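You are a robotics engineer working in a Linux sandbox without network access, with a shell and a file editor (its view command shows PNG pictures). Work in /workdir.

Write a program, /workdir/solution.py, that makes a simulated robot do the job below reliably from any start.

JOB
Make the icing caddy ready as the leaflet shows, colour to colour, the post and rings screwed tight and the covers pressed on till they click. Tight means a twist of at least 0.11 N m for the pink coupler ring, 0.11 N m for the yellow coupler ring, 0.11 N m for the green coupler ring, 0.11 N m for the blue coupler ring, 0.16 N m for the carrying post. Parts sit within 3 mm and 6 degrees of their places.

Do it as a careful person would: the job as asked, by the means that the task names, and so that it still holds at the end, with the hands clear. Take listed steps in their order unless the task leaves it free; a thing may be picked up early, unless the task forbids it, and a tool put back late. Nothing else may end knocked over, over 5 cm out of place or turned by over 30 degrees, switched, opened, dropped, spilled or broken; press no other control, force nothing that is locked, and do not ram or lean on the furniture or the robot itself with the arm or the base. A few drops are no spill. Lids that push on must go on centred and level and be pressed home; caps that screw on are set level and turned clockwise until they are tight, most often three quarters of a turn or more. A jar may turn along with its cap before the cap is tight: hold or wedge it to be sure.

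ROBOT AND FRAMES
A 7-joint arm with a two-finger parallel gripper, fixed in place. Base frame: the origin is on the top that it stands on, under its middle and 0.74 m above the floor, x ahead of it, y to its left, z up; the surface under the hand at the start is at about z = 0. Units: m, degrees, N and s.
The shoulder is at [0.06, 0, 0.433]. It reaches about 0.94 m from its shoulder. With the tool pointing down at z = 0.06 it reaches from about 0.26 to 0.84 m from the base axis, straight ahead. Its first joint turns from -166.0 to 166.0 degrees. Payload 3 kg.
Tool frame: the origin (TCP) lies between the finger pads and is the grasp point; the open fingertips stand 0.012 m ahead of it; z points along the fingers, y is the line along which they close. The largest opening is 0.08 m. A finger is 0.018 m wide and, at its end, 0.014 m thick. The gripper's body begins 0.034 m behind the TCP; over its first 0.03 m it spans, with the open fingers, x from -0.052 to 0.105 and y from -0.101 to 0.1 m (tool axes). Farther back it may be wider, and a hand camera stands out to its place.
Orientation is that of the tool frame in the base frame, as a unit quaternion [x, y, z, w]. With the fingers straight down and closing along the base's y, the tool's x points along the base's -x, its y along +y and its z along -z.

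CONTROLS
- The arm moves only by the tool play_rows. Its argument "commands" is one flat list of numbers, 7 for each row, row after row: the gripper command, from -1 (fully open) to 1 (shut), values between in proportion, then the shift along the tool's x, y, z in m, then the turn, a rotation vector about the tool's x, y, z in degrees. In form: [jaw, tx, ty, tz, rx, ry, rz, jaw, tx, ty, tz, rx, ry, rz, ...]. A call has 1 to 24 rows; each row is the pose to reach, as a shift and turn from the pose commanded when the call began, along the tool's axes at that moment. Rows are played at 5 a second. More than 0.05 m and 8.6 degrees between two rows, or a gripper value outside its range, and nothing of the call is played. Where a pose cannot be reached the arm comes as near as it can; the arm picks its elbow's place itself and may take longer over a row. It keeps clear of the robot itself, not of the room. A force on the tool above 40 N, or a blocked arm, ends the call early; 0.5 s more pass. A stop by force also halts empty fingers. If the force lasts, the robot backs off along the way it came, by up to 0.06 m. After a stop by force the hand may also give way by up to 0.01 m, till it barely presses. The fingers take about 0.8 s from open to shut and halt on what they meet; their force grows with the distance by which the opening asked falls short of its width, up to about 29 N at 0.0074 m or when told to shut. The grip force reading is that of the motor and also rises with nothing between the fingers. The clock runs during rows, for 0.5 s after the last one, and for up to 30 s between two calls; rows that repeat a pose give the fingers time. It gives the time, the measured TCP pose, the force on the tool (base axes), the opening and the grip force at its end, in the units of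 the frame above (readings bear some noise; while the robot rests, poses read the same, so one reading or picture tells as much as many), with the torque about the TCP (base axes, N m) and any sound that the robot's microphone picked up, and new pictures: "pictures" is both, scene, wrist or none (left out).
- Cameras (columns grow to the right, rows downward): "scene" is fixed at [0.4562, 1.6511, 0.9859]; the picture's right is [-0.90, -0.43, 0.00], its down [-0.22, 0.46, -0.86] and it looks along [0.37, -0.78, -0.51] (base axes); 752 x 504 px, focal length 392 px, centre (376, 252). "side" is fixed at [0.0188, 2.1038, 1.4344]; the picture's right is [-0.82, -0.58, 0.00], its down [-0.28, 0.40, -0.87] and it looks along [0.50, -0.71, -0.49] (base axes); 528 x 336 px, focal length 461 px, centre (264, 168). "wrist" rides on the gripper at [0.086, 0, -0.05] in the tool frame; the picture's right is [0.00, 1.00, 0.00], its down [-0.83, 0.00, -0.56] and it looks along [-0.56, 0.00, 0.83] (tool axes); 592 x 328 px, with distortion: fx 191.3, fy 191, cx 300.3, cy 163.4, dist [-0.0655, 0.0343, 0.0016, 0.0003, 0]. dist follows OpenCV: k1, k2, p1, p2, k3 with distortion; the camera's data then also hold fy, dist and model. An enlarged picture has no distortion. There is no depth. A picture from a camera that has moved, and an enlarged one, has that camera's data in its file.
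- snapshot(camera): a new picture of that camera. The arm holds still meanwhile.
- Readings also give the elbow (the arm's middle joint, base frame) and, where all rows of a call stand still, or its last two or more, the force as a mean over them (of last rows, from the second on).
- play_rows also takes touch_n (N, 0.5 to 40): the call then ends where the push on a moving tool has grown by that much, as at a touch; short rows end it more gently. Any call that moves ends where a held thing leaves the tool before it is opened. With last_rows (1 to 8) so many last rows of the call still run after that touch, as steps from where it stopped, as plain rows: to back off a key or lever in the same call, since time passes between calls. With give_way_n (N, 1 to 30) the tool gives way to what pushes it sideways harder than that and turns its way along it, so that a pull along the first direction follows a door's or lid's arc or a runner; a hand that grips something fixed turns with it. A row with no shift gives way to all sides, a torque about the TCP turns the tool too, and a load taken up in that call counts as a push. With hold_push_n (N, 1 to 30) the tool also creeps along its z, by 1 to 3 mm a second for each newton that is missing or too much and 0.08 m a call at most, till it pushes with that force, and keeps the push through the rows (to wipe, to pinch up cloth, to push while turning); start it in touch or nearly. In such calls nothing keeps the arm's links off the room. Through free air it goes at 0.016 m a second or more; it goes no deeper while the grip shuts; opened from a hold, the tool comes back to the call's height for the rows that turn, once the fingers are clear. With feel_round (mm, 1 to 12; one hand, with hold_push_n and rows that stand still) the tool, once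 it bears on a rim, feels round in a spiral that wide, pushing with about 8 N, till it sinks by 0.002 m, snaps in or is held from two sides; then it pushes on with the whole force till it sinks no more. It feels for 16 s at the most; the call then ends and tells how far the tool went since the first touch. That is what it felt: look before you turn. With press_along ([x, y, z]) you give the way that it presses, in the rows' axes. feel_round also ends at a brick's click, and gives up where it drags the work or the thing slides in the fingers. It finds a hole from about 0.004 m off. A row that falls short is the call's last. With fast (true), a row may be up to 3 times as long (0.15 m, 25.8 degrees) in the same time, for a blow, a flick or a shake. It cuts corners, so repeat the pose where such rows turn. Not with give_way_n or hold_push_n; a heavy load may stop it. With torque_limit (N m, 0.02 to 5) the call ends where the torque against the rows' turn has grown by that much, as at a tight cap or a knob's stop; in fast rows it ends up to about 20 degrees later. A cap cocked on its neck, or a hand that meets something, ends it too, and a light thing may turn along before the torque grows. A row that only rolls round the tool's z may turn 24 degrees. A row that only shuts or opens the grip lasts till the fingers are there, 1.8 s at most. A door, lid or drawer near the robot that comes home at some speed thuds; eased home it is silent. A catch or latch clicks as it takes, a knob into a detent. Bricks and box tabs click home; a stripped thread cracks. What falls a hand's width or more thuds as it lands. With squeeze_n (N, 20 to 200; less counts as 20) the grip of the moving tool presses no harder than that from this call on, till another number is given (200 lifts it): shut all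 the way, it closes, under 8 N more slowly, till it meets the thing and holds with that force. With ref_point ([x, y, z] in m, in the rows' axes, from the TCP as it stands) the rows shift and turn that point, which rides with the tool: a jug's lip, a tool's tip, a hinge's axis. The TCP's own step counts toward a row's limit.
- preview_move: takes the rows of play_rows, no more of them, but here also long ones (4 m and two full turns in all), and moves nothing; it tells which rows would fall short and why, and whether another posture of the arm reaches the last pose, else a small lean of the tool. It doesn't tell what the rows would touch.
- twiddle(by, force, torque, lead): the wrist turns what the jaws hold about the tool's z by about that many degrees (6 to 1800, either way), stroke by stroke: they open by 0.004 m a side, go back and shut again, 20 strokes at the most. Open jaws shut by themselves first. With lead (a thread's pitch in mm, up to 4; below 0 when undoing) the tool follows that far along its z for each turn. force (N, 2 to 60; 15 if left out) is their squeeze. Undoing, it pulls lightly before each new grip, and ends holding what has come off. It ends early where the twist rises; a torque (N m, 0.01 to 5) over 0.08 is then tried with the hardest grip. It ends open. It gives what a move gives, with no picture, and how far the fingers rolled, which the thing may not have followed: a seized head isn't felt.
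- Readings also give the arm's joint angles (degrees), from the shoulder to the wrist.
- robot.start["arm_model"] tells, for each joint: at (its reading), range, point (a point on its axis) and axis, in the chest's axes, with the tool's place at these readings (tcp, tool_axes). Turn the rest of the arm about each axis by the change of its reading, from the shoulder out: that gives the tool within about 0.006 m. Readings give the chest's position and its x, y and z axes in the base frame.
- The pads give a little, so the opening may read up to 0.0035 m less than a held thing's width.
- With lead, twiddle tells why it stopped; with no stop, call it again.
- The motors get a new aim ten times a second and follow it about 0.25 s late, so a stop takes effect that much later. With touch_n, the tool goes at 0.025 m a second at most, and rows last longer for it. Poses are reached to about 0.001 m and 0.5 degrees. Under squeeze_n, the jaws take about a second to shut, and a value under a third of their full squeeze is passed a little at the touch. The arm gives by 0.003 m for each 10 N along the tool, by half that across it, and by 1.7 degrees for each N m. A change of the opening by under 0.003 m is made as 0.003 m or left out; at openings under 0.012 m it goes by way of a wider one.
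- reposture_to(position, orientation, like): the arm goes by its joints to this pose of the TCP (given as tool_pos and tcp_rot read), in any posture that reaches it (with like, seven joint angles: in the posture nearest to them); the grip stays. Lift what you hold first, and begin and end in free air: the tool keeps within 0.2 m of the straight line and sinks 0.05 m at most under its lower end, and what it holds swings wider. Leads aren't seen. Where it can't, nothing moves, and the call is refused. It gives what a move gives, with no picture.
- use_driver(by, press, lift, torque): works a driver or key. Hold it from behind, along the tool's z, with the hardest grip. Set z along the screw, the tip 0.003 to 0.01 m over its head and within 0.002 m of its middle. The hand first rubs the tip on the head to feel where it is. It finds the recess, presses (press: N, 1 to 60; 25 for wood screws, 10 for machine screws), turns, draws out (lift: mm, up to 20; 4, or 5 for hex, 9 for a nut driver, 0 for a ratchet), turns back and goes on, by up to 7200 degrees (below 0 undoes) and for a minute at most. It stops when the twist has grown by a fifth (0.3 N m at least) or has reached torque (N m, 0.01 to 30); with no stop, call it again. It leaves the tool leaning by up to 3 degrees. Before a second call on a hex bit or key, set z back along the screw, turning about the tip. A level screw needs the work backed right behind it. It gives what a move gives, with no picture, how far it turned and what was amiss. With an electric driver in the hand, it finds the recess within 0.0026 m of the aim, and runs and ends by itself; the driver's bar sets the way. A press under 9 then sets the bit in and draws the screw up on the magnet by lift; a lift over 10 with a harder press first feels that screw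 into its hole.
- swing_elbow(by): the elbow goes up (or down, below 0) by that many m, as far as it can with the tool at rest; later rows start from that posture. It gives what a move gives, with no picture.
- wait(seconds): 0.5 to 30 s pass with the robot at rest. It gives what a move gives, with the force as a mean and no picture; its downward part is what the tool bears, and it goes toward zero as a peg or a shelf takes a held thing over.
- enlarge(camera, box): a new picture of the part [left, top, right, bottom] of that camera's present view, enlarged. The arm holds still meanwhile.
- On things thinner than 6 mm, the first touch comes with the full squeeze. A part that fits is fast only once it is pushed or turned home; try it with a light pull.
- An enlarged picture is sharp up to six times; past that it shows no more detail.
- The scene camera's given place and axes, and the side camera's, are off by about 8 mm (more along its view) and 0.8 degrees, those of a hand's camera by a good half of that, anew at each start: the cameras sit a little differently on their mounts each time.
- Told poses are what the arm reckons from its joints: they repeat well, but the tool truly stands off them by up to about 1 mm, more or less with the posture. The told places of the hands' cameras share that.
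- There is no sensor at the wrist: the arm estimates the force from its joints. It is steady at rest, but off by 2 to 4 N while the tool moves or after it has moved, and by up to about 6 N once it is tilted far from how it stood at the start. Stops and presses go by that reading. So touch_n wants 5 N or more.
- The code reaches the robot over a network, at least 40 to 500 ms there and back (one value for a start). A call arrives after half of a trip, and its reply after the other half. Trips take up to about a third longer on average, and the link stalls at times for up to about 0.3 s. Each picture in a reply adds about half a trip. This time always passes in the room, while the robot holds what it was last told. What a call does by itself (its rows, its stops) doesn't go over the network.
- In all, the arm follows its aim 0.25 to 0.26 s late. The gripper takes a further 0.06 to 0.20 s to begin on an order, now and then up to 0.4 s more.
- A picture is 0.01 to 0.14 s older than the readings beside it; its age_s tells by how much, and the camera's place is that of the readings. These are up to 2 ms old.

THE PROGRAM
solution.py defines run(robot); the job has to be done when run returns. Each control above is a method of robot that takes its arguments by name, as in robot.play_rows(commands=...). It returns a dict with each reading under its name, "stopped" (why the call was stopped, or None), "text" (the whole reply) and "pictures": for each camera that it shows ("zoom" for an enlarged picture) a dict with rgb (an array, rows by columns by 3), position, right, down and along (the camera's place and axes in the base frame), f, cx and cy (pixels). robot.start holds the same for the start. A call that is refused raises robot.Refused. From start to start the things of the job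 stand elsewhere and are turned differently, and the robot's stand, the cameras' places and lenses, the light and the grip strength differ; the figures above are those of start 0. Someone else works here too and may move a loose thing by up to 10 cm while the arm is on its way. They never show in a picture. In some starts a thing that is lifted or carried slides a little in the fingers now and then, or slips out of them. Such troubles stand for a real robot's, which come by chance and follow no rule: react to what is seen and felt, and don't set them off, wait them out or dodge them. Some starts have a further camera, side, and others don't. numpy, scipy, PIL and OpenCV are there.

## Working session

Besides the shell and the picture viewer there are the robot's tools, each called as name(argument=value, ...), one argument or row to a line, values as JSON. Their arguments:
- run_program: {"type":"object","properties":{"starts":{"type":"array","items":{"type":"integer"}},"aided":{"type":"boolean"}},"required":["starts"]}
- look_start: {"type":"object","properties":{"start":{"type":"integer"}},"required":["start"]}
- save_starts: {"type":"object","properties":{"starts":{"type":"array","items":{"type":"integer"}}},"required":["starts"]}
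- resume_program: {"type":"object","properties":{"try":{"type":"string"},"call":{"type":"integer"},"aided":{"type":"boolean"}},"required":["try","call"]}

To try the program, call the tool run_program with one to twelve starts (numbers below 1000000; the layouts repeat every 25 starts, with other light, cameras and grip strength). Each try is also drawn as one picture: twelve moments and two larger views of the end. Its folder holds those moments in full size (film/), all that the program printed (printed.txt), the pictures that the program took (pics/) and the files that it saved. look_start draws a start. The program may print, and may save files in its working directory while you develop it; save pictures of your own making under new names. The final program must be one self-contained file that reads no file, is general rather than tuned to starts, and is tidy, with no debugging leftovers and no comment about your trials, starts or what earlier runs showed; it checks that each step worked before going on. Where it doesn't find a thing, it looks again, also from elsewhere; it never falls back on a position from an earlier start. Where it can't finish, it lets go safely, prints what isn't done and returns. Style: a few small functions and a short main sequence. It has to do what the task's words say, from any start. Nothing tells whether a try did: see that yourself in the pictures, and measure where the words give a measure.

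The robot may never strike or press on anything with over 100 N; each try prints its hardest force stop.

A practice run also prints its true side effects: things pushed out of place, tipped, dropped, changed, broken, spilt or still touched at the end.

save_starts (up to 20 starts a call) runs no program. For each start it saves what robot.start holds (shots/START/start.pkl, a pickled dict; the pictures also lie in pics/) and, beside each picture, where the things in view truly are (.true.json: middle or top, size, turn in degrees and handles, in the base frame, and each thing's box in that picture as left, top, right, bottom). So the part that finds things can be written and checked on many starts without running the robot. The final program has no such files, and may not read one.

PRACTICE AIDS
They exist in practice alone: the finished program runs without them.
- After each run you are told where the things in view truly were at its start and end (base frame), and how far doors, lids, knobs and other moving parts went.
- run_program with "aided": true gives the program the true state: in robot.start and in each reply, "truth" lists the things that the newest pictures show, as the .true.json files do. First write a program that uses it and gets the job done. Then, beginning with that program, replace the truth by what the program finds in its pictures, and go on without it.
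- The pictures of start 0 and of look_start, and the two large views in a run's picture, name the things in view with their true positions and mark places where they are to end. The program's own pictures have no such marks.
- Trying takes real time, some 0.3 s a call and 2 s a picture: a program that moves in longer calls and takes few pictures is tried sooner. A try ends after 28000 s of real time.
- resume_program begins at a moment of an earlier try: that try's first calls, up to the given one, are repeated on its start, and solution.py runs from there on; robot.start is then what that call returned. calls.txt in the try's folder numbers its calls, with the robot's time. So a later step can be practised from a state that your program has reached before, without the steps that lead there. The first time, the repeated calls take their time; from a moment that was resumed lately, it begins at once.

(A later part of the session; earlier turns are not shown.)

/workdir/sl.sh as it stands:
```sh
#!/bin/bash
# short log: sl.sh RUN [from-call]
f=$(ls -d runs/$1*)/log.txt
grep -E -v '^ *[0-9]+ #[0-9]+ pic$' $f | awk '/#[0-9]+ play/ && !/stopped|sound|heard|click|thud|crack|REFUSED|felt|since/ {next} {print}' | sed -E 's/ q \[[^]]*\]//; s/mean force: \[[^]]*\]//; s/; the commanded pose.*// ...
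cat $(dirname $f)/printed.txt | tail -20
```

View /workdir/runs/018_start0/film.png

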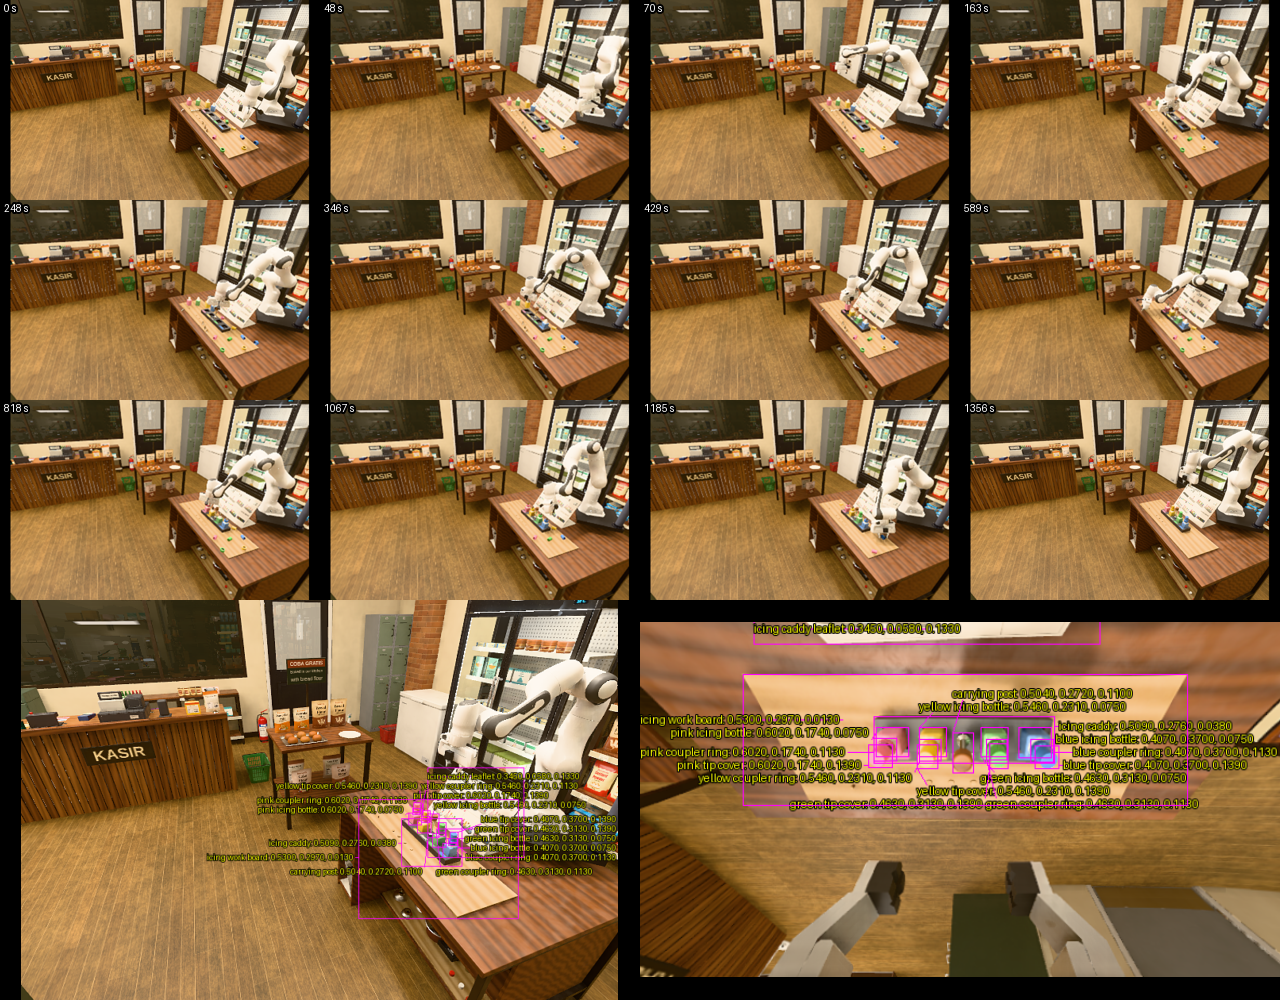

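```bash
cd /workdir && grep -n -E "leant|49 N" runs/018_start0/log.txt | cut -c1-520; awk '$2=="#209",$2=="#222"' runs/018_start0/log.txt | cut -c1-330; echo; ./sl.sh 018 | grep -v -E "STATE|options|touch_n|screw" | cut -c1-150 | tail -n +135 | head -90
```

```text
347:   787 #217 play 7r j1.00 [-4.6 -0.2  7.5] [-0.2  0.2 -0.2] {'touch_n': 7} -> t604.8 [695.8  38.2  38.1] F [-1.8, -0.6, -0.2] T [0.04, -0.1, 0.03] w18.4 q [ 31  61 -25  94 -11  37 -64] the forearm leant on something, up to 25 N | stops so far: 1 | stopped in row 5: the arm was blocked; the commanded pose is now the measured one
348:   793 #218 play 7r j0.20 [ 24.6   0.1 -43.5] [ 0. -0.  0.]  -> t607.1 [695.5  38.1  87.4] F [0.7, -0.7, -1.0] T [0.0, 0.1, -0.16] w32.4 q [ 32  54 -26  98 -12  39 -65] mean force: [0.52, -0.57, -0.78] | the forearm leant on something, up to 7 N | stops so far: 1
603:  1507 #380 play 3r j-0.10 [ 2.6 -1.5  9.1] [-1.   0.2  0.7]  -> t1051.4 [402.5 353.1 170.7] F [2.0, 1.7, 2.5] T [-0.01, 0.0, 0.02] w40.0 q [  2  36  40 119  -9  58 -73] stops so far: 2, the hardest at 49 N | stopped in row 2: the force on the tool passed its limit at 49 N (the readings are from after the stop); the commanded pose is now the measured one
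604:  1507 TROUBLE the arm was stopped on its way (stopped in row 2: the force on the tool passed its limit at 49 N (the readings are from after the stop); the commanded pose is now the measured one)
606:  1511 #381 play 7r j0.00 [ -8.5  22.7 -43.7] [-0. -0. -0.]  -> t1053.6 [402.1 352.4 220. ] F [0.4, 0.9, -0.3] T [0.03, 0.0, -0.06] w40.1 q [  0  30  43 120  -6  63 -74] mean force: [0.22, 0.71, -0.46] | stops so far: 2, the hardest at 49 N
607:  1514 #382 play 12r j0.00 [-63.6 125.2 -78.3] [28.6 34.7 -8.5]  -> t1057.0 [316.7 353.4 356.1] F [1.4, 0.7, 0.5] T [-0.25, 0.16, -0.26] w40.1 q [ 14 -14  46 142 -14  54 -67] mean force: [1.56, 0.38, 0.34] | stops so far: 2, the hardest at 49 N
609:  1516 #384 play 7r j0.00 [ -28.  -129.7  -11.4] [ 0.1  0.  -0.3]  -> t1059.8 [387.8 466.8 357.2] F [0.2, 0.3, 0.2] T [-0.19, 0.03, -0.13] w40.1 q [ 18  17  46 114 -36  67 -54] mean force: [0.22, 0.09, 0.39] | stops so far: 2, the hardest at 49 N
611:  1519 #386 play 6r j0.00 [74.4 70.5 30.6] [ 0.   0.3 -0.1]  -> t1062.4 [395.4 359.3 356.7] F [1.2, -1.9, -0.4] T [0.14, 0.16, -0.09] w40.1 q [ 10  -3  44 133 -25  55 -66] mean force: [1.25, -0.97, -0.4] | stops so far: 2, the hardest at 49 N
616:  1524 #388 play 15r j0.00 [-54.8  48.6 174.6] [  0.4 -41.6 -25. ]  -> t1067.3 [371.3 314.1 173.8] F [1.3, 0.0, 0.9] T [0.06, 0.04, -0.08] w40.1 q [  -4   22   42  141    3   33 -125] mean force: [1.25, 0.16, 0.83] | stops so far: 2, the hardest at 49 N
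622:  1533 #390 play 24r j0.00 [-39.4   0.4  41.2] [ 11.6  11.8 113.9]  -> t1074.8 [323.7 331.4 148.4] F [0.4, 1.4, -0.8] T [-0.18, 0.06, -0.11] w40.1 q [ 34  18  15 147   1  21   2] stops so far: 2, the hardest at 49 N
623:  1536 #391 play 19r j0.00 [-6.6 -5.3 62. ] [  5.4 -14.2  65.6]  -> t1079.4 [323.7 331.8  86. ] F [1.2, -0.4, -0.3] T [-0.01, 0.21, -0.05] w40.1 q [ 69  30 -15 148  -7   1  83] mean force: [1.29, -0.1, 0.24] | stops so far: 2, the hardest at 49 N
626:  1539 #393 play 3r j0.00 [ 4.2 -0.1 24.8] [0.2 0.1 0.8]  -> t1081.6 [322.9 331.9  61.2] F [-0.2, 0.3, 0.1] T [-0.18, -0.01, -0.21] w40.1 q [ 68  35 -13 146  -6  -2  84] mean force: [0.24, 0.61, 0.0] | stops so far: 2, the hardest at 49 N
627:  1541 #394 play 3r j0.00 [ 4.1  0.  30.1] [ 0.1  0.1 -0.1] {'touch_n': 9} -> t1084.0 [323.1 332.1  30.2] F [0.3, 0.8, 0.3] T [-0.19, 0.05, -0.01] w40.1 q [ 66  41 -12 143  -5  -4  84] mean force: [0.02, -0.19, 1.27] | stops so far: 2, the hardest at 49 N
628:  1542 #395 play 2r j1.00 [-0. -0. -0.] [-0. -0.  0.]  -> t1085.4 [323.  332.   30.1] F [0.1, 0.4, 0.4] T [-0.1, 0.01, -0.02] w26.3 q [ 66  41 -12 143  -5  -4  84] mean force: [0.09, 0.36, 0.51] | stops so far: 2, the hardest at 49 N
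629:  1550 #396 play 24r j1.00 [-439.  -121.6  -53.6] [ -9.6   1.  -75.8]  -> t1091.0 [679.6  65.7 141. ] F [0.9, 0.7, 1.3] T [-0.09, 0.1, -0.03] w26.3 q [  5  38   1 112  11  26 -59] stops so far: 2, the hardest at 49 N
630:  1552 #397 play 5r j1.00 [ 26.4 -28.8  77.6] [-0.5 -1.  -4.7]  -> t1092.8 [693.   35.7  61.6] F [-0.3, -0.1, 0.2] T [-0.06, 0.01, -0.21] w26.3 q [  0  50   3 105  10  22 -67] mean force: [0.09, -0.05, 0.11] | stops so far: 2, the hardest at 49 N
633:  1555 #399 play 3r j1.00 [ 4.6 -0.4 21.2] [ 0.3  0.5 -0.1]  -> t1094.7 [692.1  33.6  39.6] F [-0.6, 0.6, 1.9] T [-0.07, -0.18, -0.04] w26.3 q [  0  53   3 103  10  20 -67] mean force: [0.13, 0.19, 1.06] | stops so far: 2, the hardest at 49 N
634:  1557 #400 play 7r j1.00 [ 0.8 -0.   8.6] [-0.2  0.4  0. ] {'touch_n': 7} -> t1096.8 [692.3  33.7  30.9] F [0.9, 1.2, 2.2] T [-0.16, 0.1, -0.08] w26.3 q [  0  54   3 102   9  21 -67] mean force: [1.08, 1.01, 2.55] | stops so far: 2, the hardest at 49 N
635:  1560 #401 play 7r j0.00 [ -5.6   0.1 -49.7] [-0. -0.  0.]  -> t1099.2 [692.8  33.7  81.1] F [0.0, -0.6, -0.1] T [0.05, 0.03, -0.07] w40.3 q [  0  47   3 106   9  24 -66] mean force: [0.69, 0.04, 0.21] | stops so far: 2, the hardest at 49 N
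639:  1566 #402 play 24r j0.00 [-277.6  428.   -61.6] [ -4.6 -13.5 -20.4]  -> t1105.5 [454.8 479.8 173.8] F [-0.6, 0.1, 0.9] T [-0.14, -0.08, -0.08] w40.3 q [ 34  33  17 122  12   9 -46] mean force: [-0.65, 0.69, 1.68] | stops so far: 2, the hardest at 49 N
640:  1567 #403 play 3r j0.00 [-1.4 -2.2 -0. ] [-0.1 -0.2 -0. ]  -> t1106.9 [457.4 480.8 173.6] F [1.4, 1.6, 0.6] T [-0.21, 0.22, -0.04] w40.3 q [ 34  34  17 122  12   9 -46] mean force: [1.12, 1.47, 0.64] | stops so far: 2, the hardest at 49 N
646:  1573 #405 play 10r j0.00 [-16.6   1.1  99.5] [-0.2 20.1  1.1]  -> t1111.8 [464.5 529.9  86.5] F [-0.5, -1.3, 0.1] T [0.13, -0.07, -0.11] w40.3 q [ 52  51   1  95   0  34 -28] mean force: [0.06, -0.87, 0.08] | stops so far: 2, the hardest at 49 N
649:  1575 #407 play 3r j0.00 [-0.1 -0.2 25.6] [ 0.3  0.2 -0. ]  -> t1113.7 [464.4 530.4  60.8] F [-0.3, -0.3, 2.4] T [-0.01, -0.1, -0.15] w40.3 q [ 52  54   0  93  -1  32 -27] mean force: [0.26, 0.0, 1.28] | stops so far: 2, the hardest at 49 N
650:  1577 #408 play 3r j0.00 [ 0.2 -0.2 29.9] [-0.  -0.2 -0. ] {'touch_n': 9} -> t1116.0 [464.5 530.2  31.1] F [2.0, 0.6, 1.5] T [-0.05, 0.25, -0.15] w40.3 q [ 52  59   0  91  -1  31 -27] mean force: [1.75, 0.44, 1.33] | stops so far: 2, the hardest at 49 N
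651:  1578 #409 play 2r j1.00 [0. 0. 0.] [-0.  0.  0.]  -> t1117.6 [464.5 530.2  31.1] F [2.1, 0.5, 1.5] T [-0.04, 0.26, -0.15] w26.3 q [ 52  59   0  91  -1  31 -27] mean force: [2.02, 0.52, 1.54] | stops so far: 2, the hardest at 49 N
652:  1584 #410 play 20r j1.00 [-68.7 169.  -30. ] [-0.1 -0.1 80.2]  -> t1122.5 [309.3 626.5  61.4] F [1.3, 1.1, -0.6] T [-0.1, 0.13, -0.14] w26.3 q [ 81  57 -14  91  20  34  56] mean force: [1.21, 0.05, -0.94] | stops so far: 2, the hardest at 49 N
655:  1588 #412 play 3r j1.00 [ 0.7  0.3 20.8] [0.3 0.9 0.2]  -> t1124.3 [309.3 626.7  39.7] F [0.5, 1.0, -1.4] T [-0.09, 0.11, -0.14] w26.3 q [ 80  60 -13  88  21  34  56] mean force: [0.48, 0.88, -0.83] | stops so far: 2, the hardest at 49 N
656:  1590 #413 play 7r j1.00 [0.6 0.3 8.1] [-0.1 -0.  -0.3] {'touch_n': 7} -> t1126.5 [308.6 627.4  31.8] F [0.4, 0.9, 1.4] T [-0.09, 0.09, -0.18] w26.3 q [ 80  61 -12  88  21  34  56] mean force: [0.31, 0.96, 1.44] | stops so far: 2, the hardest at 49 N
657:  1596 #414 play 7r j0.00 [  0.7  -0.1 -50. ] [-0. -0.  0.]  -> t1128.9 [308.5 627.4  81.6] F [2.4, 0.4, 0.1] T [-0.08, 0.3, -0.12] w40.1 q [ 81  54 -14  92  20  37  56] mean force: [1.57, 0.08, -0.28] | stops so far: 2, the hardest at 49 N
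661:  1601 #415 play 24r j0.00 [ -43.3 -127.    -3.5] [ 23.6  39.9 -56.4]  -> t1135.0 [351.6 500.2  84.8] F [-1.2, 0.1, -3.0] T [-0.11, -0.09, 0.0] w40.1 q [64 66 -6 66  5 93 -3] mean force: [-0.15, 0.1, -2.86] | stops so far: 2, the hardest at 49 N
664:  1603 #417 play 3r j0.00 [-16.7   1.8  18.3] [0.1 0.2 0. ]  -> t1136.8 [349.1 500.1  60.3] F [-1.4, -0.2, -0.7] T [0.0, -0.15, 0.01] w40.1 q [64 69 -6 64  5 92 -2] mean force: [-0.34, 0.09, -1.71] | stops so far: 2, the hardest at 49 N
665:  1605 #418 play 3r j0.00 [-21.7  -0.4  21.2] [ 0.2 -0.1  0. ] {'touch_n': 9} -> t1139.2 [350.2 499.8  29.9] F [0.2, 1.1, -0.8] T [-0.01, -0.01, -0.02] w40.1 q [63 74 -6 60  5 92 -2] mean force: [0.31, 0.69, -0.7] | stops so far: 2, the hardest at 49 N
666:  1608 #419 play 2r j1.00 [ 0. -0.  0.] [0. 0. 0.]  -> t1140.5 [350.1 499.9  30. ] F [1.0, 0.6, -1.3] T [-0.14, 0.01, -0.03] w26.8 q [63 74 -6 60  5 92 -3] mean force: [0.84, 0.69, -1.12] | stops so far: 2, the hardest at 49 N
667:  1615 #420 play 24r j1.00 [ 178.2 -184.9  -54. ] [  8.3 -68.1  77.3]  -> t1146.2 [465.9 332.1 194.4] F [0.7, 2.1, 2.5] T [-0.32, 0.36, -0.35] w26.5 q [110  43 -62 138 -31  12  96] stops so far: 2, the hardest at 49 N
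668:  1617 #421 play 8r j1.00 [  9.  -16.9   9.6] [-5.5 -2.1  9.7]  -> t1148.5 [462.3 313.5 184.9] F [0.8, -0.1, 0.8] T [-0.24, 0.11, -0.16] w26.5 q [115  51 -65 145 -20  -2 100] mean force: [1.08, -0.04, 0.82] | stops so far: 2, the hardest at 49 N
672:  1620 #423 play 3r j1.00 [ 9.5 -0.4  5.7] [-0.1  4.   0.1]  -> t1150.5 [459.6 313.7 173.8] F [0.7, -0.1, 2.4] T [-0.11, 0.27, -0.08] w26.5 q [110  48 -62 144 -21  -2  99] mean force: [0.96, 0.19, 2.49] | stops so far: 2, the hardest at 49 N
673:  1628 #424 play 15r j1.00 [25.4  0.  29.2] [-0.  -0.1 -0.1] {'touch_n': 7} -> t1154.1 [461.2 313.3 139. ] F [0.9, -0.7, 1.5] T [-0.28, -0.02, -0.08] w26.3 q [107  53 -57 142 -19  -5 101] heard: snap | stops so far: 2, the hardest at 49 N | stopped in row 14: the force on the tool changed by as much as was asked; the commanded pose now lies on the row's line, as far along as the tool got
675:  1631 #425 play 7r j0.00 [-33.1  -0.1 -37.5] [ 0. -0.  0.]  -> t1156.4 [460.7 313.2 188.9] F [1.1, 0.6, 2.7] T [-0.28, 0.24, -0.22] w40.3 q [112  46 -64 145 -20  -1  96] mean force: [1.38, 0.49, 2.51] | stops so far: 2, the hardest at 49 N
679:  1635 #427 play 18r j1.00 [ 6.9  0.2 13.1] [ -5.2  40.9 -14.6]  -> t1161.5 [463.7 312.6 174.8] F [0.9, -0.2, 1.1] T [0.01, -0.08, -0.15] w0.0 q [ 62  23 -22 134  20  26  24] mean force: [0.77, 0.06, 0.4] | stops so far: 2, the hardest at 49 N
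681:stops so far: 2, the hardest at 49 N
683:  1636 #428 play 3r j1.00 [ -0.3  -0.2 -19.7] [-0.2 -0.1 -0.2]  -> t1162.8 [464.2 312.4 195. ] F [1.1, 0.4, -1.7] T [-0.13, 0.08, -0.08] w0.0 q [ 64  20 -24 135  17  28  26] mean force: [1.15, -0.19, -0.53] | stops so far: 2, the hardest at 49 N
684:  1638 #429 play 2r j-0.25 [-0.  0.  0.] [-0. -0.  0.]  -> t1164.6 [464.1 312.5 195. ] F [-0.1, 0.2, -1.4] T [-0.03, -0.07, -0.1] w49.9 q [ 64  20 -24 135  17  28  26] mean force: [0.28, 0.4, -1.53] | stops so far: 2, the hardest at 49 N
690:  1643 #431 play 19r j-0.25 [210.9 188.2  45.5] [27.9  6.1 24.9]  -> t1170.4 [254.1 500.6 149. ] F [1.9, 0.7, -0.7] T [-0.01, 0.04, -0.15] w49.9 q [ 87  40 -21 105  16  67  83] mean force: [1.96, 0.48, -0.89] | stops so far: 2, the hardest at 49 N
696:  1649 #433 play 24r j0.00 [-64.3 -78.4  27.2] [ -30.3  -16.6 -109.8]  -> t1177.1 [276.7 399.  162.4] F [0.2, 0.5, 1.2] T [-0.02, 0.01, -0.03] w40.0 q [ 55  18   6 142  26  25 -48] stops so far: 2, the hardest at 49 N
697:  1651 #434 play 14r j0.00 [-20.6  12.9  82.8] [  2.6 -22.9 -35.4]  -> t1180.7 [248.2 426.9  85.2] F [-0.5, 1.1, 0.2] T [-0.06, -0.08, -0.16] w40.0 q [  23   44   42  130  102   -1 -166] mean force: [-0.41, 1.26, -0.14] | stops so far: 2, the hardest at 49 N
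700:  1654 #436 play 3r j0.00 [14.5  0.1 20.2] [ 0.2 -0.1  0.7]  -> t1182.9 [249.6 424.4  60.9] F [0.9, 1.9, -0.6] T [-0.1, 0.1, -0.05] w40.0 q [  27   46   37  127  107    1 -172] mean force: [0.33, 1.41, -0.03] | stops so far: 2, the hardest at 49 N
701:  1655 #437 play 3r j0.00 [14.9 -0.  26.5] [ 0.3 -0.  -0.1] {'touch_n': 9} -> t1185.3 [249.5 424.7  30.3] F [-0.8, 2.0, 2.3] T [-0.32, -0.15, -0.11] w40.0 q [  33   49   30  124  114    5 -178] mean force: [-0.7, 1.75, 2.23] | stops so far: 2, the hardest at 49 N
702:  1657 #438 play 2r j1.00 [ 0.  0. -0.] [-0. -0. -0.]  -> t1186.7 [249.5 424.7  30.3] F [-0.7, 2.0, 2.5] T [-0.32, -0.15, -0.11] w26.5 q [  33   49   30  124  114    5 -178] mean force: [-0.75, 2.03, 2.34] | stops so far: 2, the hardest at 49 N
703:  1665 #439 play 24r j1.00 [ -52.4 -101.1 -101. ] [-43.3  33.8  54.7]  -> t1192.4 [342.1 464.8 144.8] F [-0.7, 1.3, -2.5] T [0.01, 0.01, 0.03] w26.5 q [ 41  52   9  88  22  87 -34] stops so far: 2, the hardest at 49 N
704:  1669 #440 play 15r j1.00 [ 94.9 -46.9 -60.8] [21.4 19.1 41.3]  -> t1196.1 [408.3 371.2 184.9] F [0.5, 0.4, -0.5] T [0.02, -0.01, 0.06] w26.5 q [ 50  53  -4  79   4 108  -1] mean force: [0.64, 0.35, -0.97] | stops so far: 2, the hardest at 49 N
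710:  1672 #442 play 3r j1.00 [ 17.3  -0.  -10. ] [-0. -0.  0.]  -> t1198.3 [408.4 371.  205.3] F [-0.7, -0.1, -1.9] T [-0.11, 0.01, 0.05] w26.5 q [ 49  51  -4  79   4 110  -1] mean force: [-0.38, 0.77, -2.7] | stops so far: 2, the hardest at 49 N
711:  1680 #443 play 24r j1.00 [-87.8 151.7 137.1] [ 20.5 -76.5 -76.9]  -> t1204.0 [248.9 425.9  60.4] F [2.1, 1.4, 1.5] T [-0.15, 0.13, 0.02] w26.5 q [  10   56   49  140   37  -16 -114] mean force: [1.53, 1.39, 0.99] | stops so far: 2, the hardest at 49 N
712:  1684 #444 play 12r j1.00 [14.7  0.1 26.1] [-0.1  0.1  0.1] {'touch_n': 7} -> t1207.1 [248.3 426.3  30.3] F [0.6, 1.5, 1.1] T [-0.1, 0.05, -0.1] w26.5 q [  11   62   46  137   34  -18 -115] mean force: [0.38, 0.99, 1.26] | stops so far: 2, the hardest at 49 N
713:  1689 #445 play 7r j0.00 [-25.1  -0.1 -43.3] [-0.  0. -0.]  -> t1209.5 [248.8 426.5  79.9] F [0.2, 2.4, 0.8] T [-0.25, 0.03, -0.09] w40.5 q [  10   52   49  142   37  -13 -111] mean force: [0.03, 2.05, 0.6] | stops so far: 2, the hardest at 49 N
714:  1692 #446 play 19r j0.00 [-171.8   76.7 -219.7] [ -1.   51.5 -18.2]  -> t1214.3 [163.4 426.5 356.4] F [1.3, -0.6, 0.0] T [-0.14, 0.14, -0.08] w40.5 q [ 63  -6  20 136 -17  65 -43] mean force: [1.17, -0.03, -0.47] | stops so far: 2, the hardest at 49 N
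716:  1695 #448 play 7r j0.00 [ -27.8 -130.6  -10.6] [-0.3 -0.1  0.2]  -> t1217.1 [234.  540.1 356.2] F [0.2, 0.0, 1.2] T [-0.07, 0.06, -0.11] w40.5 q [ 61  15  18 110 -24  71 -45] mean force: [0.16, -0.03, 1.19] | stops so far: 2, the hardest at 49 N
718:  1698 #450 play 6r j0.00 [74.6 69.5 29.8] [ 0.1  0.1 -0.2]  -> t1219.7 [241.8 434.3 356.1] F [1.5, -0.8, 1.2] T [0.09, 0.23, -0.14] w40.5 q [ 57  -2  17 131 -21  63 -50] mean force: [1.48, -0.64, 0.64] | stops so far: 2, the hardest at 49 N
723:  1703 #452 play 19r j0.00 [-92.7  -2.  254.4] [  1.3 -51.7  18.3]  -> t1225.3 [249.3 428.9  85.6] F [-0.2, 0.4, 1.5] T [-0.14, -0.11, -0.18] w40.5 q [ 11  49  45 144  17 -13 -92] mean force: [0.09, 0.67, 1.28] | stops so far: 2, the hardest at 49 N
726:  1705 #454 play 3r j0.00 [13.6 -0.2 21.2] [-0.  -0.2 -0.1]  -> t1227.4 [249.6 427.1  61.1] F [0.8, 2.6, 0.4] T [-0.22, 0.0, -0.07] w40.5 q [ 12  54  43 142  15 -15 -93] mean force: [0.77, 2.39, 0.15] | stops so far: 2, the hardest at 49 N
727:  1707 #455 play 3r j0.00 [15.  -0.8 26.7] [-0.   0.3 -0.1] {'touch_n': 9} -> t1229.8 [250.6 428.   30.1] F [0.3, 1.8, 0.7] T [-0.12, 0.01, 0.0] w40.5 q [ 14  59  40 139  13 -16 -94] mean force: [0.35, 1.85, 0.83] | stops so far: 2, the hardest at 49 N
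728:  1709 #456 play 2r j1.00 [ 0. -0. -0.] [ 0. -0. -0.]  -> t1231.4 [250.6 427.9  30.1] F [0.2, 1.8, 0.8] T [-0.12, 0.0, -0.01] w26.8 q [ 14  59  40 139  13 -16 -94] mean force: [0.19, 1.79, 0.8] | stops so far: 2, the hardest at 49 N
< truncated lines 62-80 >
... 229.6 178.5] F [1.2, 2.0, -0.5] T [-0.11, 0.01, 0.12] w27.0 q [  -5   49   26   92    8   86 -148] mean force: [1.08, 1.89, -1.08] | stops so far: 2, the hardest at 49 N
766:  1780 #480 play 16r j1.00 [31.2 -0.6 25. ] [-0.1  0.1  0. ] {'touch_n': 7} -> t1287.6 [549.3 230.6 143.8] F [-2.4, 0.7, 0.6] T [0.17, -0.04, -0.11] w27.0 q [  -4   53   25   90    6   84 -148] stops so far: 2, the hardest at 49 N | stopped in row 15: the force on the tool changed by as much as was asked; the commanded pose now lies on the row's line, as far along as the tool got
768:  1783 #481 play 7r j0.00 [-38.5   0.4 -31.9] [-0. -0.  0.]  -> t1290.0 [549.2 230.3 193.1] F [-0.2, 0.9, -1.0] T [0.1, 0.03, -0.04] w40.0 q [  -5   48   26   92    8   87 -147] mean force: [0.13, 0.78, -1.17] | stops so far: 2, the hardest at 49 N
772:  1788 #483 play 18r j1.00 [11.6  0.1 13.8] [ 0.3 50.3 -0.3]  -> t1295.0 [546.1 231.2 175.3] F [0.2, -0.5, 2.0] T [0.02, 0.09, -0.12] w0.0 q [   5   26   19  129  -17   28 -128] mean force: [0.58, -0.28, 1.38] | stops so far: 2, the hardest at 49 N
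773:  1791 #484 play 7r j1.00 [0.1 0.3 9.9] [-0.1  0.1  0.1]  -> t1297.2 [546.9 231.3 170.1] F [-0.6, 0.8, 10.2] T [-0.19, 0.17, -0.11] w0.0 q [   6   26   18  129  -18   27 -127] mean force: [-0.58, 0.84, 10.25] | stops so far: 2, the hardest at 49 N
774:  1796 #485 play 6r j1.00 [-0.7  0.6  7.2] [-0.1  0.   0.1]  -> t1299.2 [547.1 231.6 168.9] F [-6.2, -1.1, 24.0] T [0.01, 0.1, -0.2] w0.0 q [   6   27   18  128  -18   27 -127] mean force: [-6.23, -1.19, 24.08] | heard: snap | stops so far: 2, the hardest at 49 N
776:stops so far: 2, the hardest at 49 N [-6.2, -1.1, 24.0]
777:  1799 #486 play 3r j1.00 [ -0.8   0.8 -26.5] [-0.2 -0.1  0.2]  -> t1300.5 [544.4 229.9 184.4] F [-1.4, 1.5, -0.9] T [-0.1, -0.23, -0.11] w0.0 q [   5   24   19  129  -17   30 -128] mean force: [-1.17, 0.82, -0.74] | stops so far: 2, the hardest at 49 N
778:  1800 #487 play 3r j1.00 [  1.3  -1.3 -11. ] [ 0.6  0.2 -0.2]  -> t1301.9 [546.  230.6 195.5] F [0.4, 0.2, -0.6] T [0.07, 0.01, -0.27] w0.0 q [   4   23   20  130  -15   30 -129] mean force: [0.27, 0.22, -0.22] | stops so far: 2, the hardest at 49 N
779:  1801 #488 play 2r j-0.25 [ 0. -0.  0.] [ 0. -0.  0.]  -> t1303.5 [545.9 230.6 195.3] F [0.3, 0.2, -0.5] T [0.07, 0.0, -0.27] w50.0 q [   4   23   20  130  -15   30 -129] mean force: [0.37, 0.15, -0.56] | stops so far: 2, the hardest at 49 N
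785:  1807 #490 play 24r j0.00 [-332.6 -320.7  111.2] [  5.8  44.6 -14.7]  -> t1310.3 [308.5 626.9  83.7] F [0.9, 0.8, 3.9] T [-0.26, 0.49, -0.19] w40.0 q [ 73  54   3  93 -73  48 -46] stops so far: 2, the hardest at 49 N
786:  1808 #491 play 2r j0.00 [ 1.3 -0.6 -0.5] [ 0.1 -0.1  0.1]  -> t1311.5 [309.  628.   86.1] F [1.4, -0.3, 2.2] T [-0.18, 0.34, -0.12] w40.0 q [ 73  54   3  93 -73  48 -46] stops so far: 2, the hardest at 49 N
789:  1810 #493 play 3r j0.00 [-18.4   0.8  18.4] [ 0.3  0.1 -0.1]  -> t1313.3 [308.4 626.7  59.6] F [1.5, 2.1, 3.1] T [-0.37, 0.37, -0.36] w40.0 q [ 74  58   2  91 -75  47 -45] mean force: [1.15, 1.01, 3.13] | stops so far: 2, the hardest at 49 N
790:  1812 #494 play 3r j0.00 [-20.5  -0.5  21.3] [-0.1 -0.   0.2] {'touch_n': 9} -> t1315.7 [309.2 627.7  30.4] F [0.5, 0.4, 3.5] T [-0.33, 0.33, -0.25] w40.0 q [ 74  62   2  87 -75  46 -44] mean force: [0.62, 0.46, 3.49] | stops so far: 2, the hardest at 49 N
791:  1813 #495 play 2r j1.00 [0. 0. 0.] [-0.  0.  0.]  -> t1317.0 [309.1 627.6  30.2] F [-0.4, 0.3, 6.1] T [-0.26, 0.47, -0.11] w27.2 q [ 74  62   2  87 -75  46 -43] mean force: [-0.4, 0.32, 5.23] | stops so far: 2, the hardest at 49 N
792:  1821 #496 play 24r j1.00 [309.4 365.6  63.3] [-34.  -65.6   6.2]  -> t1322.7 [576.  263.8 203.7] F [0.0, -0.1, -1.2] T [0.07, 0.07, -0.16] w27.2 q [  17   44   16   87  -17   85 -123] stops so far: 2, the hardest at 49 N
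793:  1825 #497 play 13r j1.00 [62.8 61.7 38.9] [ 26.5 -26.1 -14.1]  -> t1326.0 [603.9 173.3 184.4] F [0.6, 1.3, -1.5] T [0.07, 0.09, 0.06] w27.2 q [  -4   50   20   83    5   89 -152] mean force: [0.63, 0.81, -1.82] | stops so far: 2, the hardest at 49 N
797:  1827 #499 play 3r j1.00 [8.2 0.3 8. ] [ 0.3  1.6 -0.3]  -> t1327.9 [603.9 173.1 173. ] F [-0.2, 1.6, -0.7] T [-0.05, -0.05, 0.03] w27.0 q [  -4   50   20   85    4   86 -153] mean force: [-0.16, 1.73, -0.86] | stops so far: 2, the hardest at 49 N
798:  1834 #500 play 16r j1.00 [27.1  0.3 28.2] [-0.2  0.1  0.1] {'touch_n': 7} -> t1331.5 [603.8 172.9 139. ] F [-0.4, 0.0, 0.4] T [0.09, 0.02, -0.02] w26.8 q [  -4   54   20   84    3   83 -153] stops so far: 2, the hardest at 49 N | stopped in row 14: the force on the tool changed by as much as was asked; the commanded pose now lies on the row's line, as far along as the tool got
800:  1837 #501 play 7r j0.00 [-34.4   0.2 -36.3] [ 0. -0. -0.]  -> t1333.9 [604.  172.6 188.6] F [0.0, 1.8, -2.5] T [0.11, 0.18, -0.01] w39.8 q [  -5   49   21   86    4   87 -152] mean force: [0.04, 1.46, -1.93] | stops so far: 2, the hardest at 49 N
804:  1840 #503 play 16r j1.00 [ 6.8 -0.5 11.7] [ 0.3 43.4  0.1]  -> t1338.5 [601.5 174.1 176. ] F [1.1, 0.9, 0.1] T [-0.08, 0.12, -0.09] w0.0 q [   2   28   15  122  -14   31 -138] mean force: [1.27, 0.88, 0.1] | stops so far: 2, the hardest at 49 N
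805:  1843 #504 play 8r j1.00 [-0.3  0.4 10.6] [-0.1  0.4 -0.2]  -> t1340.8 [601.8 174.2 170. ] F [-0.5, -1.4, 10.8] T [0.22, 0.13, -0.08] w0.0 q [   2   29   15  123  -15   29 -137] mean force: [-0.56, -1.46, 10.8] | stops so far: 2, the hardest at 49 N
806:  1848 #505 play 6r j1.00 [-0.7  0.6  7.1] [-0.1 -0.5  0.2]  -> t1342.8 [601.9 174.2 168.7] F [-4.1, -1.4, 23.6] T [0.02, 0.08, -0.18] w0.0 q [   2   29   14  122  -15   29 -136] mean force: [-4.04, -1.13, 23.64] | heard: snap | stops so far: 2, the hardest at 49 N
808:stops so far: 2, the hardest at 49 N [-4.1, -1.4, 23.6]
809:  1849 #506 play 3r j1.00 [ -0.5   0.6 -26.7] [ 0.1 -0.5 -0.2]  -> t1344.2 [598.9 172.7 184.3] F [-0.1, -0.4, 0.3] T [0.05, 0.06, -0.27] w0.0 q [   1   27   16  123  -14   32 -138] mean force: [-0.4, 0.21, 0.11] | stops so far: 2, the hardest at 49 N
810:  1850 #507 play 3r j1.00 [  1.7  -1.6 -11.1] [-0.1  0.4  0.3]  -> t1345.6 [601.5 173.7 196.2] F [0.3, -0.4, -0.5] T [0.07, 0.11, -0.2] w0.0 q [   1   26   17  123  -13   33 -138] mean force: [0.17, -0.22, -0.51] | stops so far: 2, the hardest at 49 N
811:  1851 #508 play 2r j-0.25 [0. 0. 0.] [-0. -0. -0.]  -> t1347.3 [601.4 173.7 196. ] F [0.3, -0.3, -0.6] T [0.07, 0.11, -0.2] w49.7 q [   1   26   17  123  -13   33 -138] mean force: [0.33, -0.35, -0.61] | stops so far: 2, the hardest at 49 N
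815:  1857 #510 play 24r j-0.25 [-143.5  -27.7 -214.9] [  0.    0.4 119.8]  -> t1353.6 [470.9 238.3 411. ] F [0.5, 0.4, -1.6] T [0.12, 0.11, -0.13] w49.7 q [ 15 -11  15 134   3  57 -17] mean force: [-0.31, 0.17, -1.14] | stops so far: 2, the hardest at 49 N
   766 #209 pic
   767 refit tip 0.588 20.1 [ 1.11 -0.28  0.  ] [ 0.   -0.   -1.61]
   768 #210 play 3r j-0.41 [-7.8  0.3 23.5] [-0.6  0.3  1.7]  -> t589.4 [856.9 219.9  48.3] F [1.4, 1.3, 2.5] T [-0.27, 0.14, -0.03] w56.5 q [   5   84   19   46  -24   32 -181] mean force: [1.41, 0.84, 1.82]
   770 #211 play 3r j-0.41 [-9.6 -0.  28.1] [ 0.2  0.2 -0.1] {'touch_n': 9} -> t591.8 [858.2 220.9  19. ] F [2.3, 0.2, 3.1] T [-0.24, 0.39, -0.07] w56.5 q [   8   95   20   31  -22   36 -184] mean force: [2.04, 0.66, 2.78]
   771 #212 play 2r j1.00 [-0.  0. -0.] [0. 0. 0.]  -> t593.3 [858.3 220.9  19.1] F [2.3, 0.2, 3.2] T [-0.24, 0.39, -0.07] w18.4 q [   8   95   20   31  -22   36 -184] mean force: [2.27, 0.26, 3.24]
   778 #213 play 24r j1.00 [-190.7  100.4 -118.9] [-39.6  -0.6 105.3]  -> t599.1 [695.8  40.6  63.1] F [0.9, -0.1, -0.4] T [-0.08, 0.06, -0.07] w18.4 q [ 25  54 -20  99  -7  33 -72] 
   780 #214 play 3r j1.00 [1.5 1.9 1.1] [-0.1  0.2  1. ]  -> t600.5 [694.6  38.8  61.9] F [-0.1, 1.0, 0.2] T [-0.16, -0.04, -0.03] w18.4 q [ 26  54 -20  99  -7  33 -71] mean force: [-0.24, 0.93, -0.04]
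   781 #215 pic
   781 grip tip 0.435 1.88 [ 0.15  2.16 -1.44] [9.15 0.01 0.  ]
   784 #216 play 4r j1.00 [-6.   0.8 18.6] [0.  8.9 0.3]  -> t603.0 [693.5  37.5  42.1] F [1.6, 0.1, 0.8] T [-0.09, 0.11, -0.08] w18.4 q [ 32  60 -25  95 -11  36 -64] mean force: [0.93, -0.04, 0.09]
   787 #217 play 7r j1.00 [-4.6 -0.2  7.5] [-0.2  0.2 -0.2] {'touch_n': 7} -> t604.8 [695.8  38.2  38.1] F [-1.8, -0.6, -0.2] T [0.04, -0.1, 0.03] w18.4 q [ 31  61 -25  94 -11  37 -64] the forearm leant on something, up to 25 N | stops so far: 1 | stopped in row 5: the arm was blocked; the commanded pose is now the measured one
   793 #218 play 7r j0.20 [ 24.6   0.1 -43.5] [ 0. -0.  0.]  -> t607.1 [695.5  38.1  87.4] F [0.7, -0.7, -1.0] T [0.0, 0.1, -0.16] w32.4 q [ 32  54 -26  98 -12  39 -65] mean force: [0.52, -0.57, -0.78] | the forearm leant on something, up to 7 N | stops so far: 1
   793 STATE 218
   794 options tip blue 0.006 [np.float64(11.1), np.float64(12.3)]
   794 PLAN tip None 7.08 -75 0.0202 0.0322 [0.69 0.04 0.02] 107
   799 #219 play 22r j0.20 [1.4 1.6 2.7] [ -0.  -61.5  -0.1]  -> t613.8 [693.6  35.6  85.8] F [1.0, 2.0, 2.6] T [-0.34, 0.13, -0.1] w32.4 q [ -11   50   10   99   39   41 -127] mean force: [1.08, 1.44, 1.91] | stops so far: 1
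   800 #220 pic
   800 refit tip 0.764 39.7 [ 3.42 -2.25 -0.  ] [-0.   -0.   12.82]
   802 #221 play 4r j0.20 [15.1 -3.9 20.1] [ -6.8  -0.2 -10.7]  -> t616.0 [697.4  33.8  60.8] F [1.6, 1.0, 2.3] T [-0.2, 0.23, -0.1] w32.4 q [ -11   56    9   91   32   48 -132] mean force: [1.39, 1.9, 1.88] | stops so far: 1
   803 #222 play 3r j0.20 [16.4  0.  25.1] [-0.2  0.2 -0.1] {'touch_n': 9} -> t618.4 [698.3  32.8  31.2] F [0.2, 0.3, 1.6] T [-0.09, -0.05, -0.03] w32.4 q [ -10   60    8   88   33   48 -134] mean force: [0.13, 0.37, 1.61] | stops so far: 1

  1482 #373 play 5r j1.00 [-0.  0.  0.] [ 0. -0. 75.] {'hold_push_n': 4, 'torque_limit': 0.25} -> t1035.6 [463.5 312.5 122.8] F [1.1, -0.1, 1.0] T [0.
  1495 twist 0.4
  1498 seated green ring 0.592 13 [-0.36  0.3  -0.47] 0.0822
  1498 PLAN yellow cover yellow 4.64 60 0.028 0.04 [0.33 0.33 0.03] 90
  1507 #380 play 3r j-0.10 [ 2.6 -1.5  9.1] [-1.   0.2  0.7]  -> t1051.4 [402.5 353.1 170.7] F [2.0, 1.7, 2.5] T [-0.01, 0.0, 0.02] w40.0 stops so far
  1507 TROUBLE the arm was stopped on its way (stopped in row 2: the force on the tool passed its limit at 49 N (the readings are from after the stop)
  1520 PLAN yellow cover yellow 4.64 60 0.028 0.04 [0.33 0.33 0.03] 90
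  1525 refit yellow cover 0.702 25.1 [ 0.15 -0.11 -0.  ] [ 62.68 168.73   0.  ]
  1527 PLAN yellow cover None 2.28 97.5 0.028 0.04 [0.33 0.33 0.03] 90
  1537 refit yellow cover 0.559 17.5 [-1.42  0.2  -0.01] [-0.   -0.01 -0.68]
  1553 grip yellow cover 0.711 14.9 [ 1.13  1.54 -1.7 ] [ 0.82 -0.47  0.07]
  1560 PLAN pink cover pink 3.95 60 0.028 0.04 [0.47 0.53 0.03] 90
  1568 refit pink cover 0.738 28.1 [-0.73 -1.   -0.  ] [-177.53   29.69    0.  ]
  1569 PLAN pink cover None 2.28 -90 0.028 0.04 [0.46 0.53 0.03] 90
  1573 refit pink cover 0.676 22.4 [ 0.06 -0.05 -0.01] [0.   0.   0.04]
  1585 grip pink cover 0.782 13 [ 1.25 -0.12 -1.47] [ 0.   -0.76 -0.  ]
  1596 PLAN green cover green 3.36 45 0.028 0.04 [0.35 0.5  0.03] 90
  1602 refit green cover 0.651 26.8 [-2.82 -0.41 -0.01] [ 0.01 -0.   -0.2 ]
  1618 grip green cover 0.851 37.4 [ 1.88 -0.17 -0.32] [-1.   -3.81  0.01]
  1618 support tip 0.805 17.4 [-0.53  0.16 -0.09]
  1628 touch [ 1.61 -0.46 -1.1 ] [0.9, -0.7, 1.5]
  1632 seated green cover 0.767 28.6 [ 0.63 -0.54 -0.57] 2.27
  1635 pressed green cover 0.01  snap
stops so far: 2, the hardest at 49 N
stopped in row 14: TOUCH
  1638 seated green cover 0.723 27.4 [-0.78  0.6  -1.1 ] 0.175
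  1639 PLAN blue cover blue 4.31 -60 0.028 0.04 [0.26 0.43 0.03] 90
  1644 refit blue cover 0.647 27.2 [-6.54 -2.51 -0.01] [-0.   -0.   -0.19]
  1644 PLAN blue cover blue 4.5 -60 0.028 0.04 [0.25 0.43 0.03] 90
  1652 refit blue cover 0.519 10.3 [ 0.64 -1.55 -0.01] [-0.   -0.   -0.92]
  1670 grip blue cover 0.61 11.1 [ 0.64  0.06 -0.59] [ 5.11 -5.08  0.01]
  1670 support tip 0 0 [0. 0. 0.]
  1670 TROUBLE things lie otherwise than was planned for
  1699 PLAN blue cover blue 4.47 -60 0.028 0.04 [0.25 0.43 0.03] 90
  1704 refit blue cover 0.436 3.16 [ 0.07 -0.64 -0.01] [-0.   -0.   -0.01]
  1719 grip blue cover 0.728 10.8 [-0.2  -1.26 -1.48] [-2.77  0.74  0.  ]
  1719 support tip 0 0 [0. 0. 0.]
  1727 touch [ 0.22 -0.07 -0.55] [-2.2, -1.3, 1.1]
  1730 seated blue cover 0.687 19.2 [ 0.18  0.32 -0.82] 0.702
  1743 #466 play 6r j1.00 [1.  0.1 7.9] [-0.2  0.   0.1]  -> t1256.9 [407.9 370.5 168.9] F [-3.7, -4.5, 27.7] T [-0.07, 0.26, -0.07] w0.0  | heard: sn
  1743 pressed blue cover 0.015  snap
stops so far: 2, the hardest at 49 N [-3.7, -4.5, 27.7]
  1748 seated blue cover 0.664 22.4 [-0.13  0.9  -0.43] 1.03
  1749 PLAN yellow cover yellow 3.44 52.5 0.028 0.04 [0.69 0.04 0.03] 90
  1754 refit yellow cover 0.621 23.7 [-2.84 -0.5  -0.01] [ 0.01 -0.    1.05]
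  1771 grip yellow cover 0.736 27.9 [-1.13  0.27 -0.19] [ 0.66  2.02 -0.  ]
  1771 support tip 0.823 17.8 [ 0.34 -0.13 -0.06]
  1780 touch [0.22 0.61 0.25] [-2.4, 0.7, 0.6]
  1784 seated yellow cover 0.821 32 [0.41 0.08 1.09] 0.539
  1796 #485 play 6r j1.00 [-0.7  0.6  7.2] [-0.1  0.   0.1]  -> t1299.2 [547.1 231.6 168.9] F [-6.2, -1.1, 24.0] T [0.01, 0.1, -0.2] w0.0  | heard: sn
  1796 pressed yellow cover 0.015  snap
stops so far: 2, the hardest at 49 N [-6.2, -1.1, 24.0]
  1802 seated yellow cover 0.633 20.1 [ 0.1   0.   -0.79] 0.543
  1802 PLAN pink cover pink 3.3 45 0.028 0.04 [0.31 0.63 0.03] 90
  1809 refit pink cover 0.65 26.7 [-0.09 -0.42 -0.01] [ 0.   -0.    0.42]
  1826 grip pink cover 0.802 30.5 [-0.42  0.03  0.49] [ 0.3   1.29 -0.01]
  1826 support tip 0.786 16.2 [-0.25 -0.47 -0.04]
  1834 touch [-0.09 -0.03  0.12] [-0.4, 0.0, 0.4]
  1837 seated pink cover 0.769 28.4 [0.04 0.19 0.95] 0.207
  1848 #505 play 6r j1.00 [-0.7  0.6  7.1] [-0.1 -0.5  0.2]  -> t1342.8 [601.9 174.2 168.7] F [-4.1, -1.4, 23.6] T [0.02, 0.08, -0.18] w0.0  | heard: 
  1848 pressed pink cover 0.015  snap
stops so far: 2, the hardest at 49 N [-4.1, -1.4, 23.6]
  1852 seated pink cover 0.613 18.3 [ 1.19 -0.46 -0.23] 0.886
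  1858 seated post 0.827 49.5 [-0.37  0.06 -1.28] 0.434
  1859 seated pink cover 0.625 21.3 [ 0.87  0.13 -1.52] 0.0513
  1860 seated yellow cover 0.607 19.9 [0.56 0.06 1.36] 2.81
  1861 seated green cover 0.617 20.9 [-0.3  -0.15  1.6 ] 1.74
  1861 seated blue cover 0.683 26.9 [ 0.45 -1.06  2.55] 2.17
Trouble: the green bottle is no longer where it was
Trouble: the arm was stopped on its way (stopped in row 4: the held thing left the tool; the commanded pose is now the measured one)
Trouble: the arm was stopped on its way (stopped in row 2: the force on the tool passed its limit at 49 N (the readings are from after the stop); the 
Trouble: things lie otherwise than was planned for
The caddy is ready.
```

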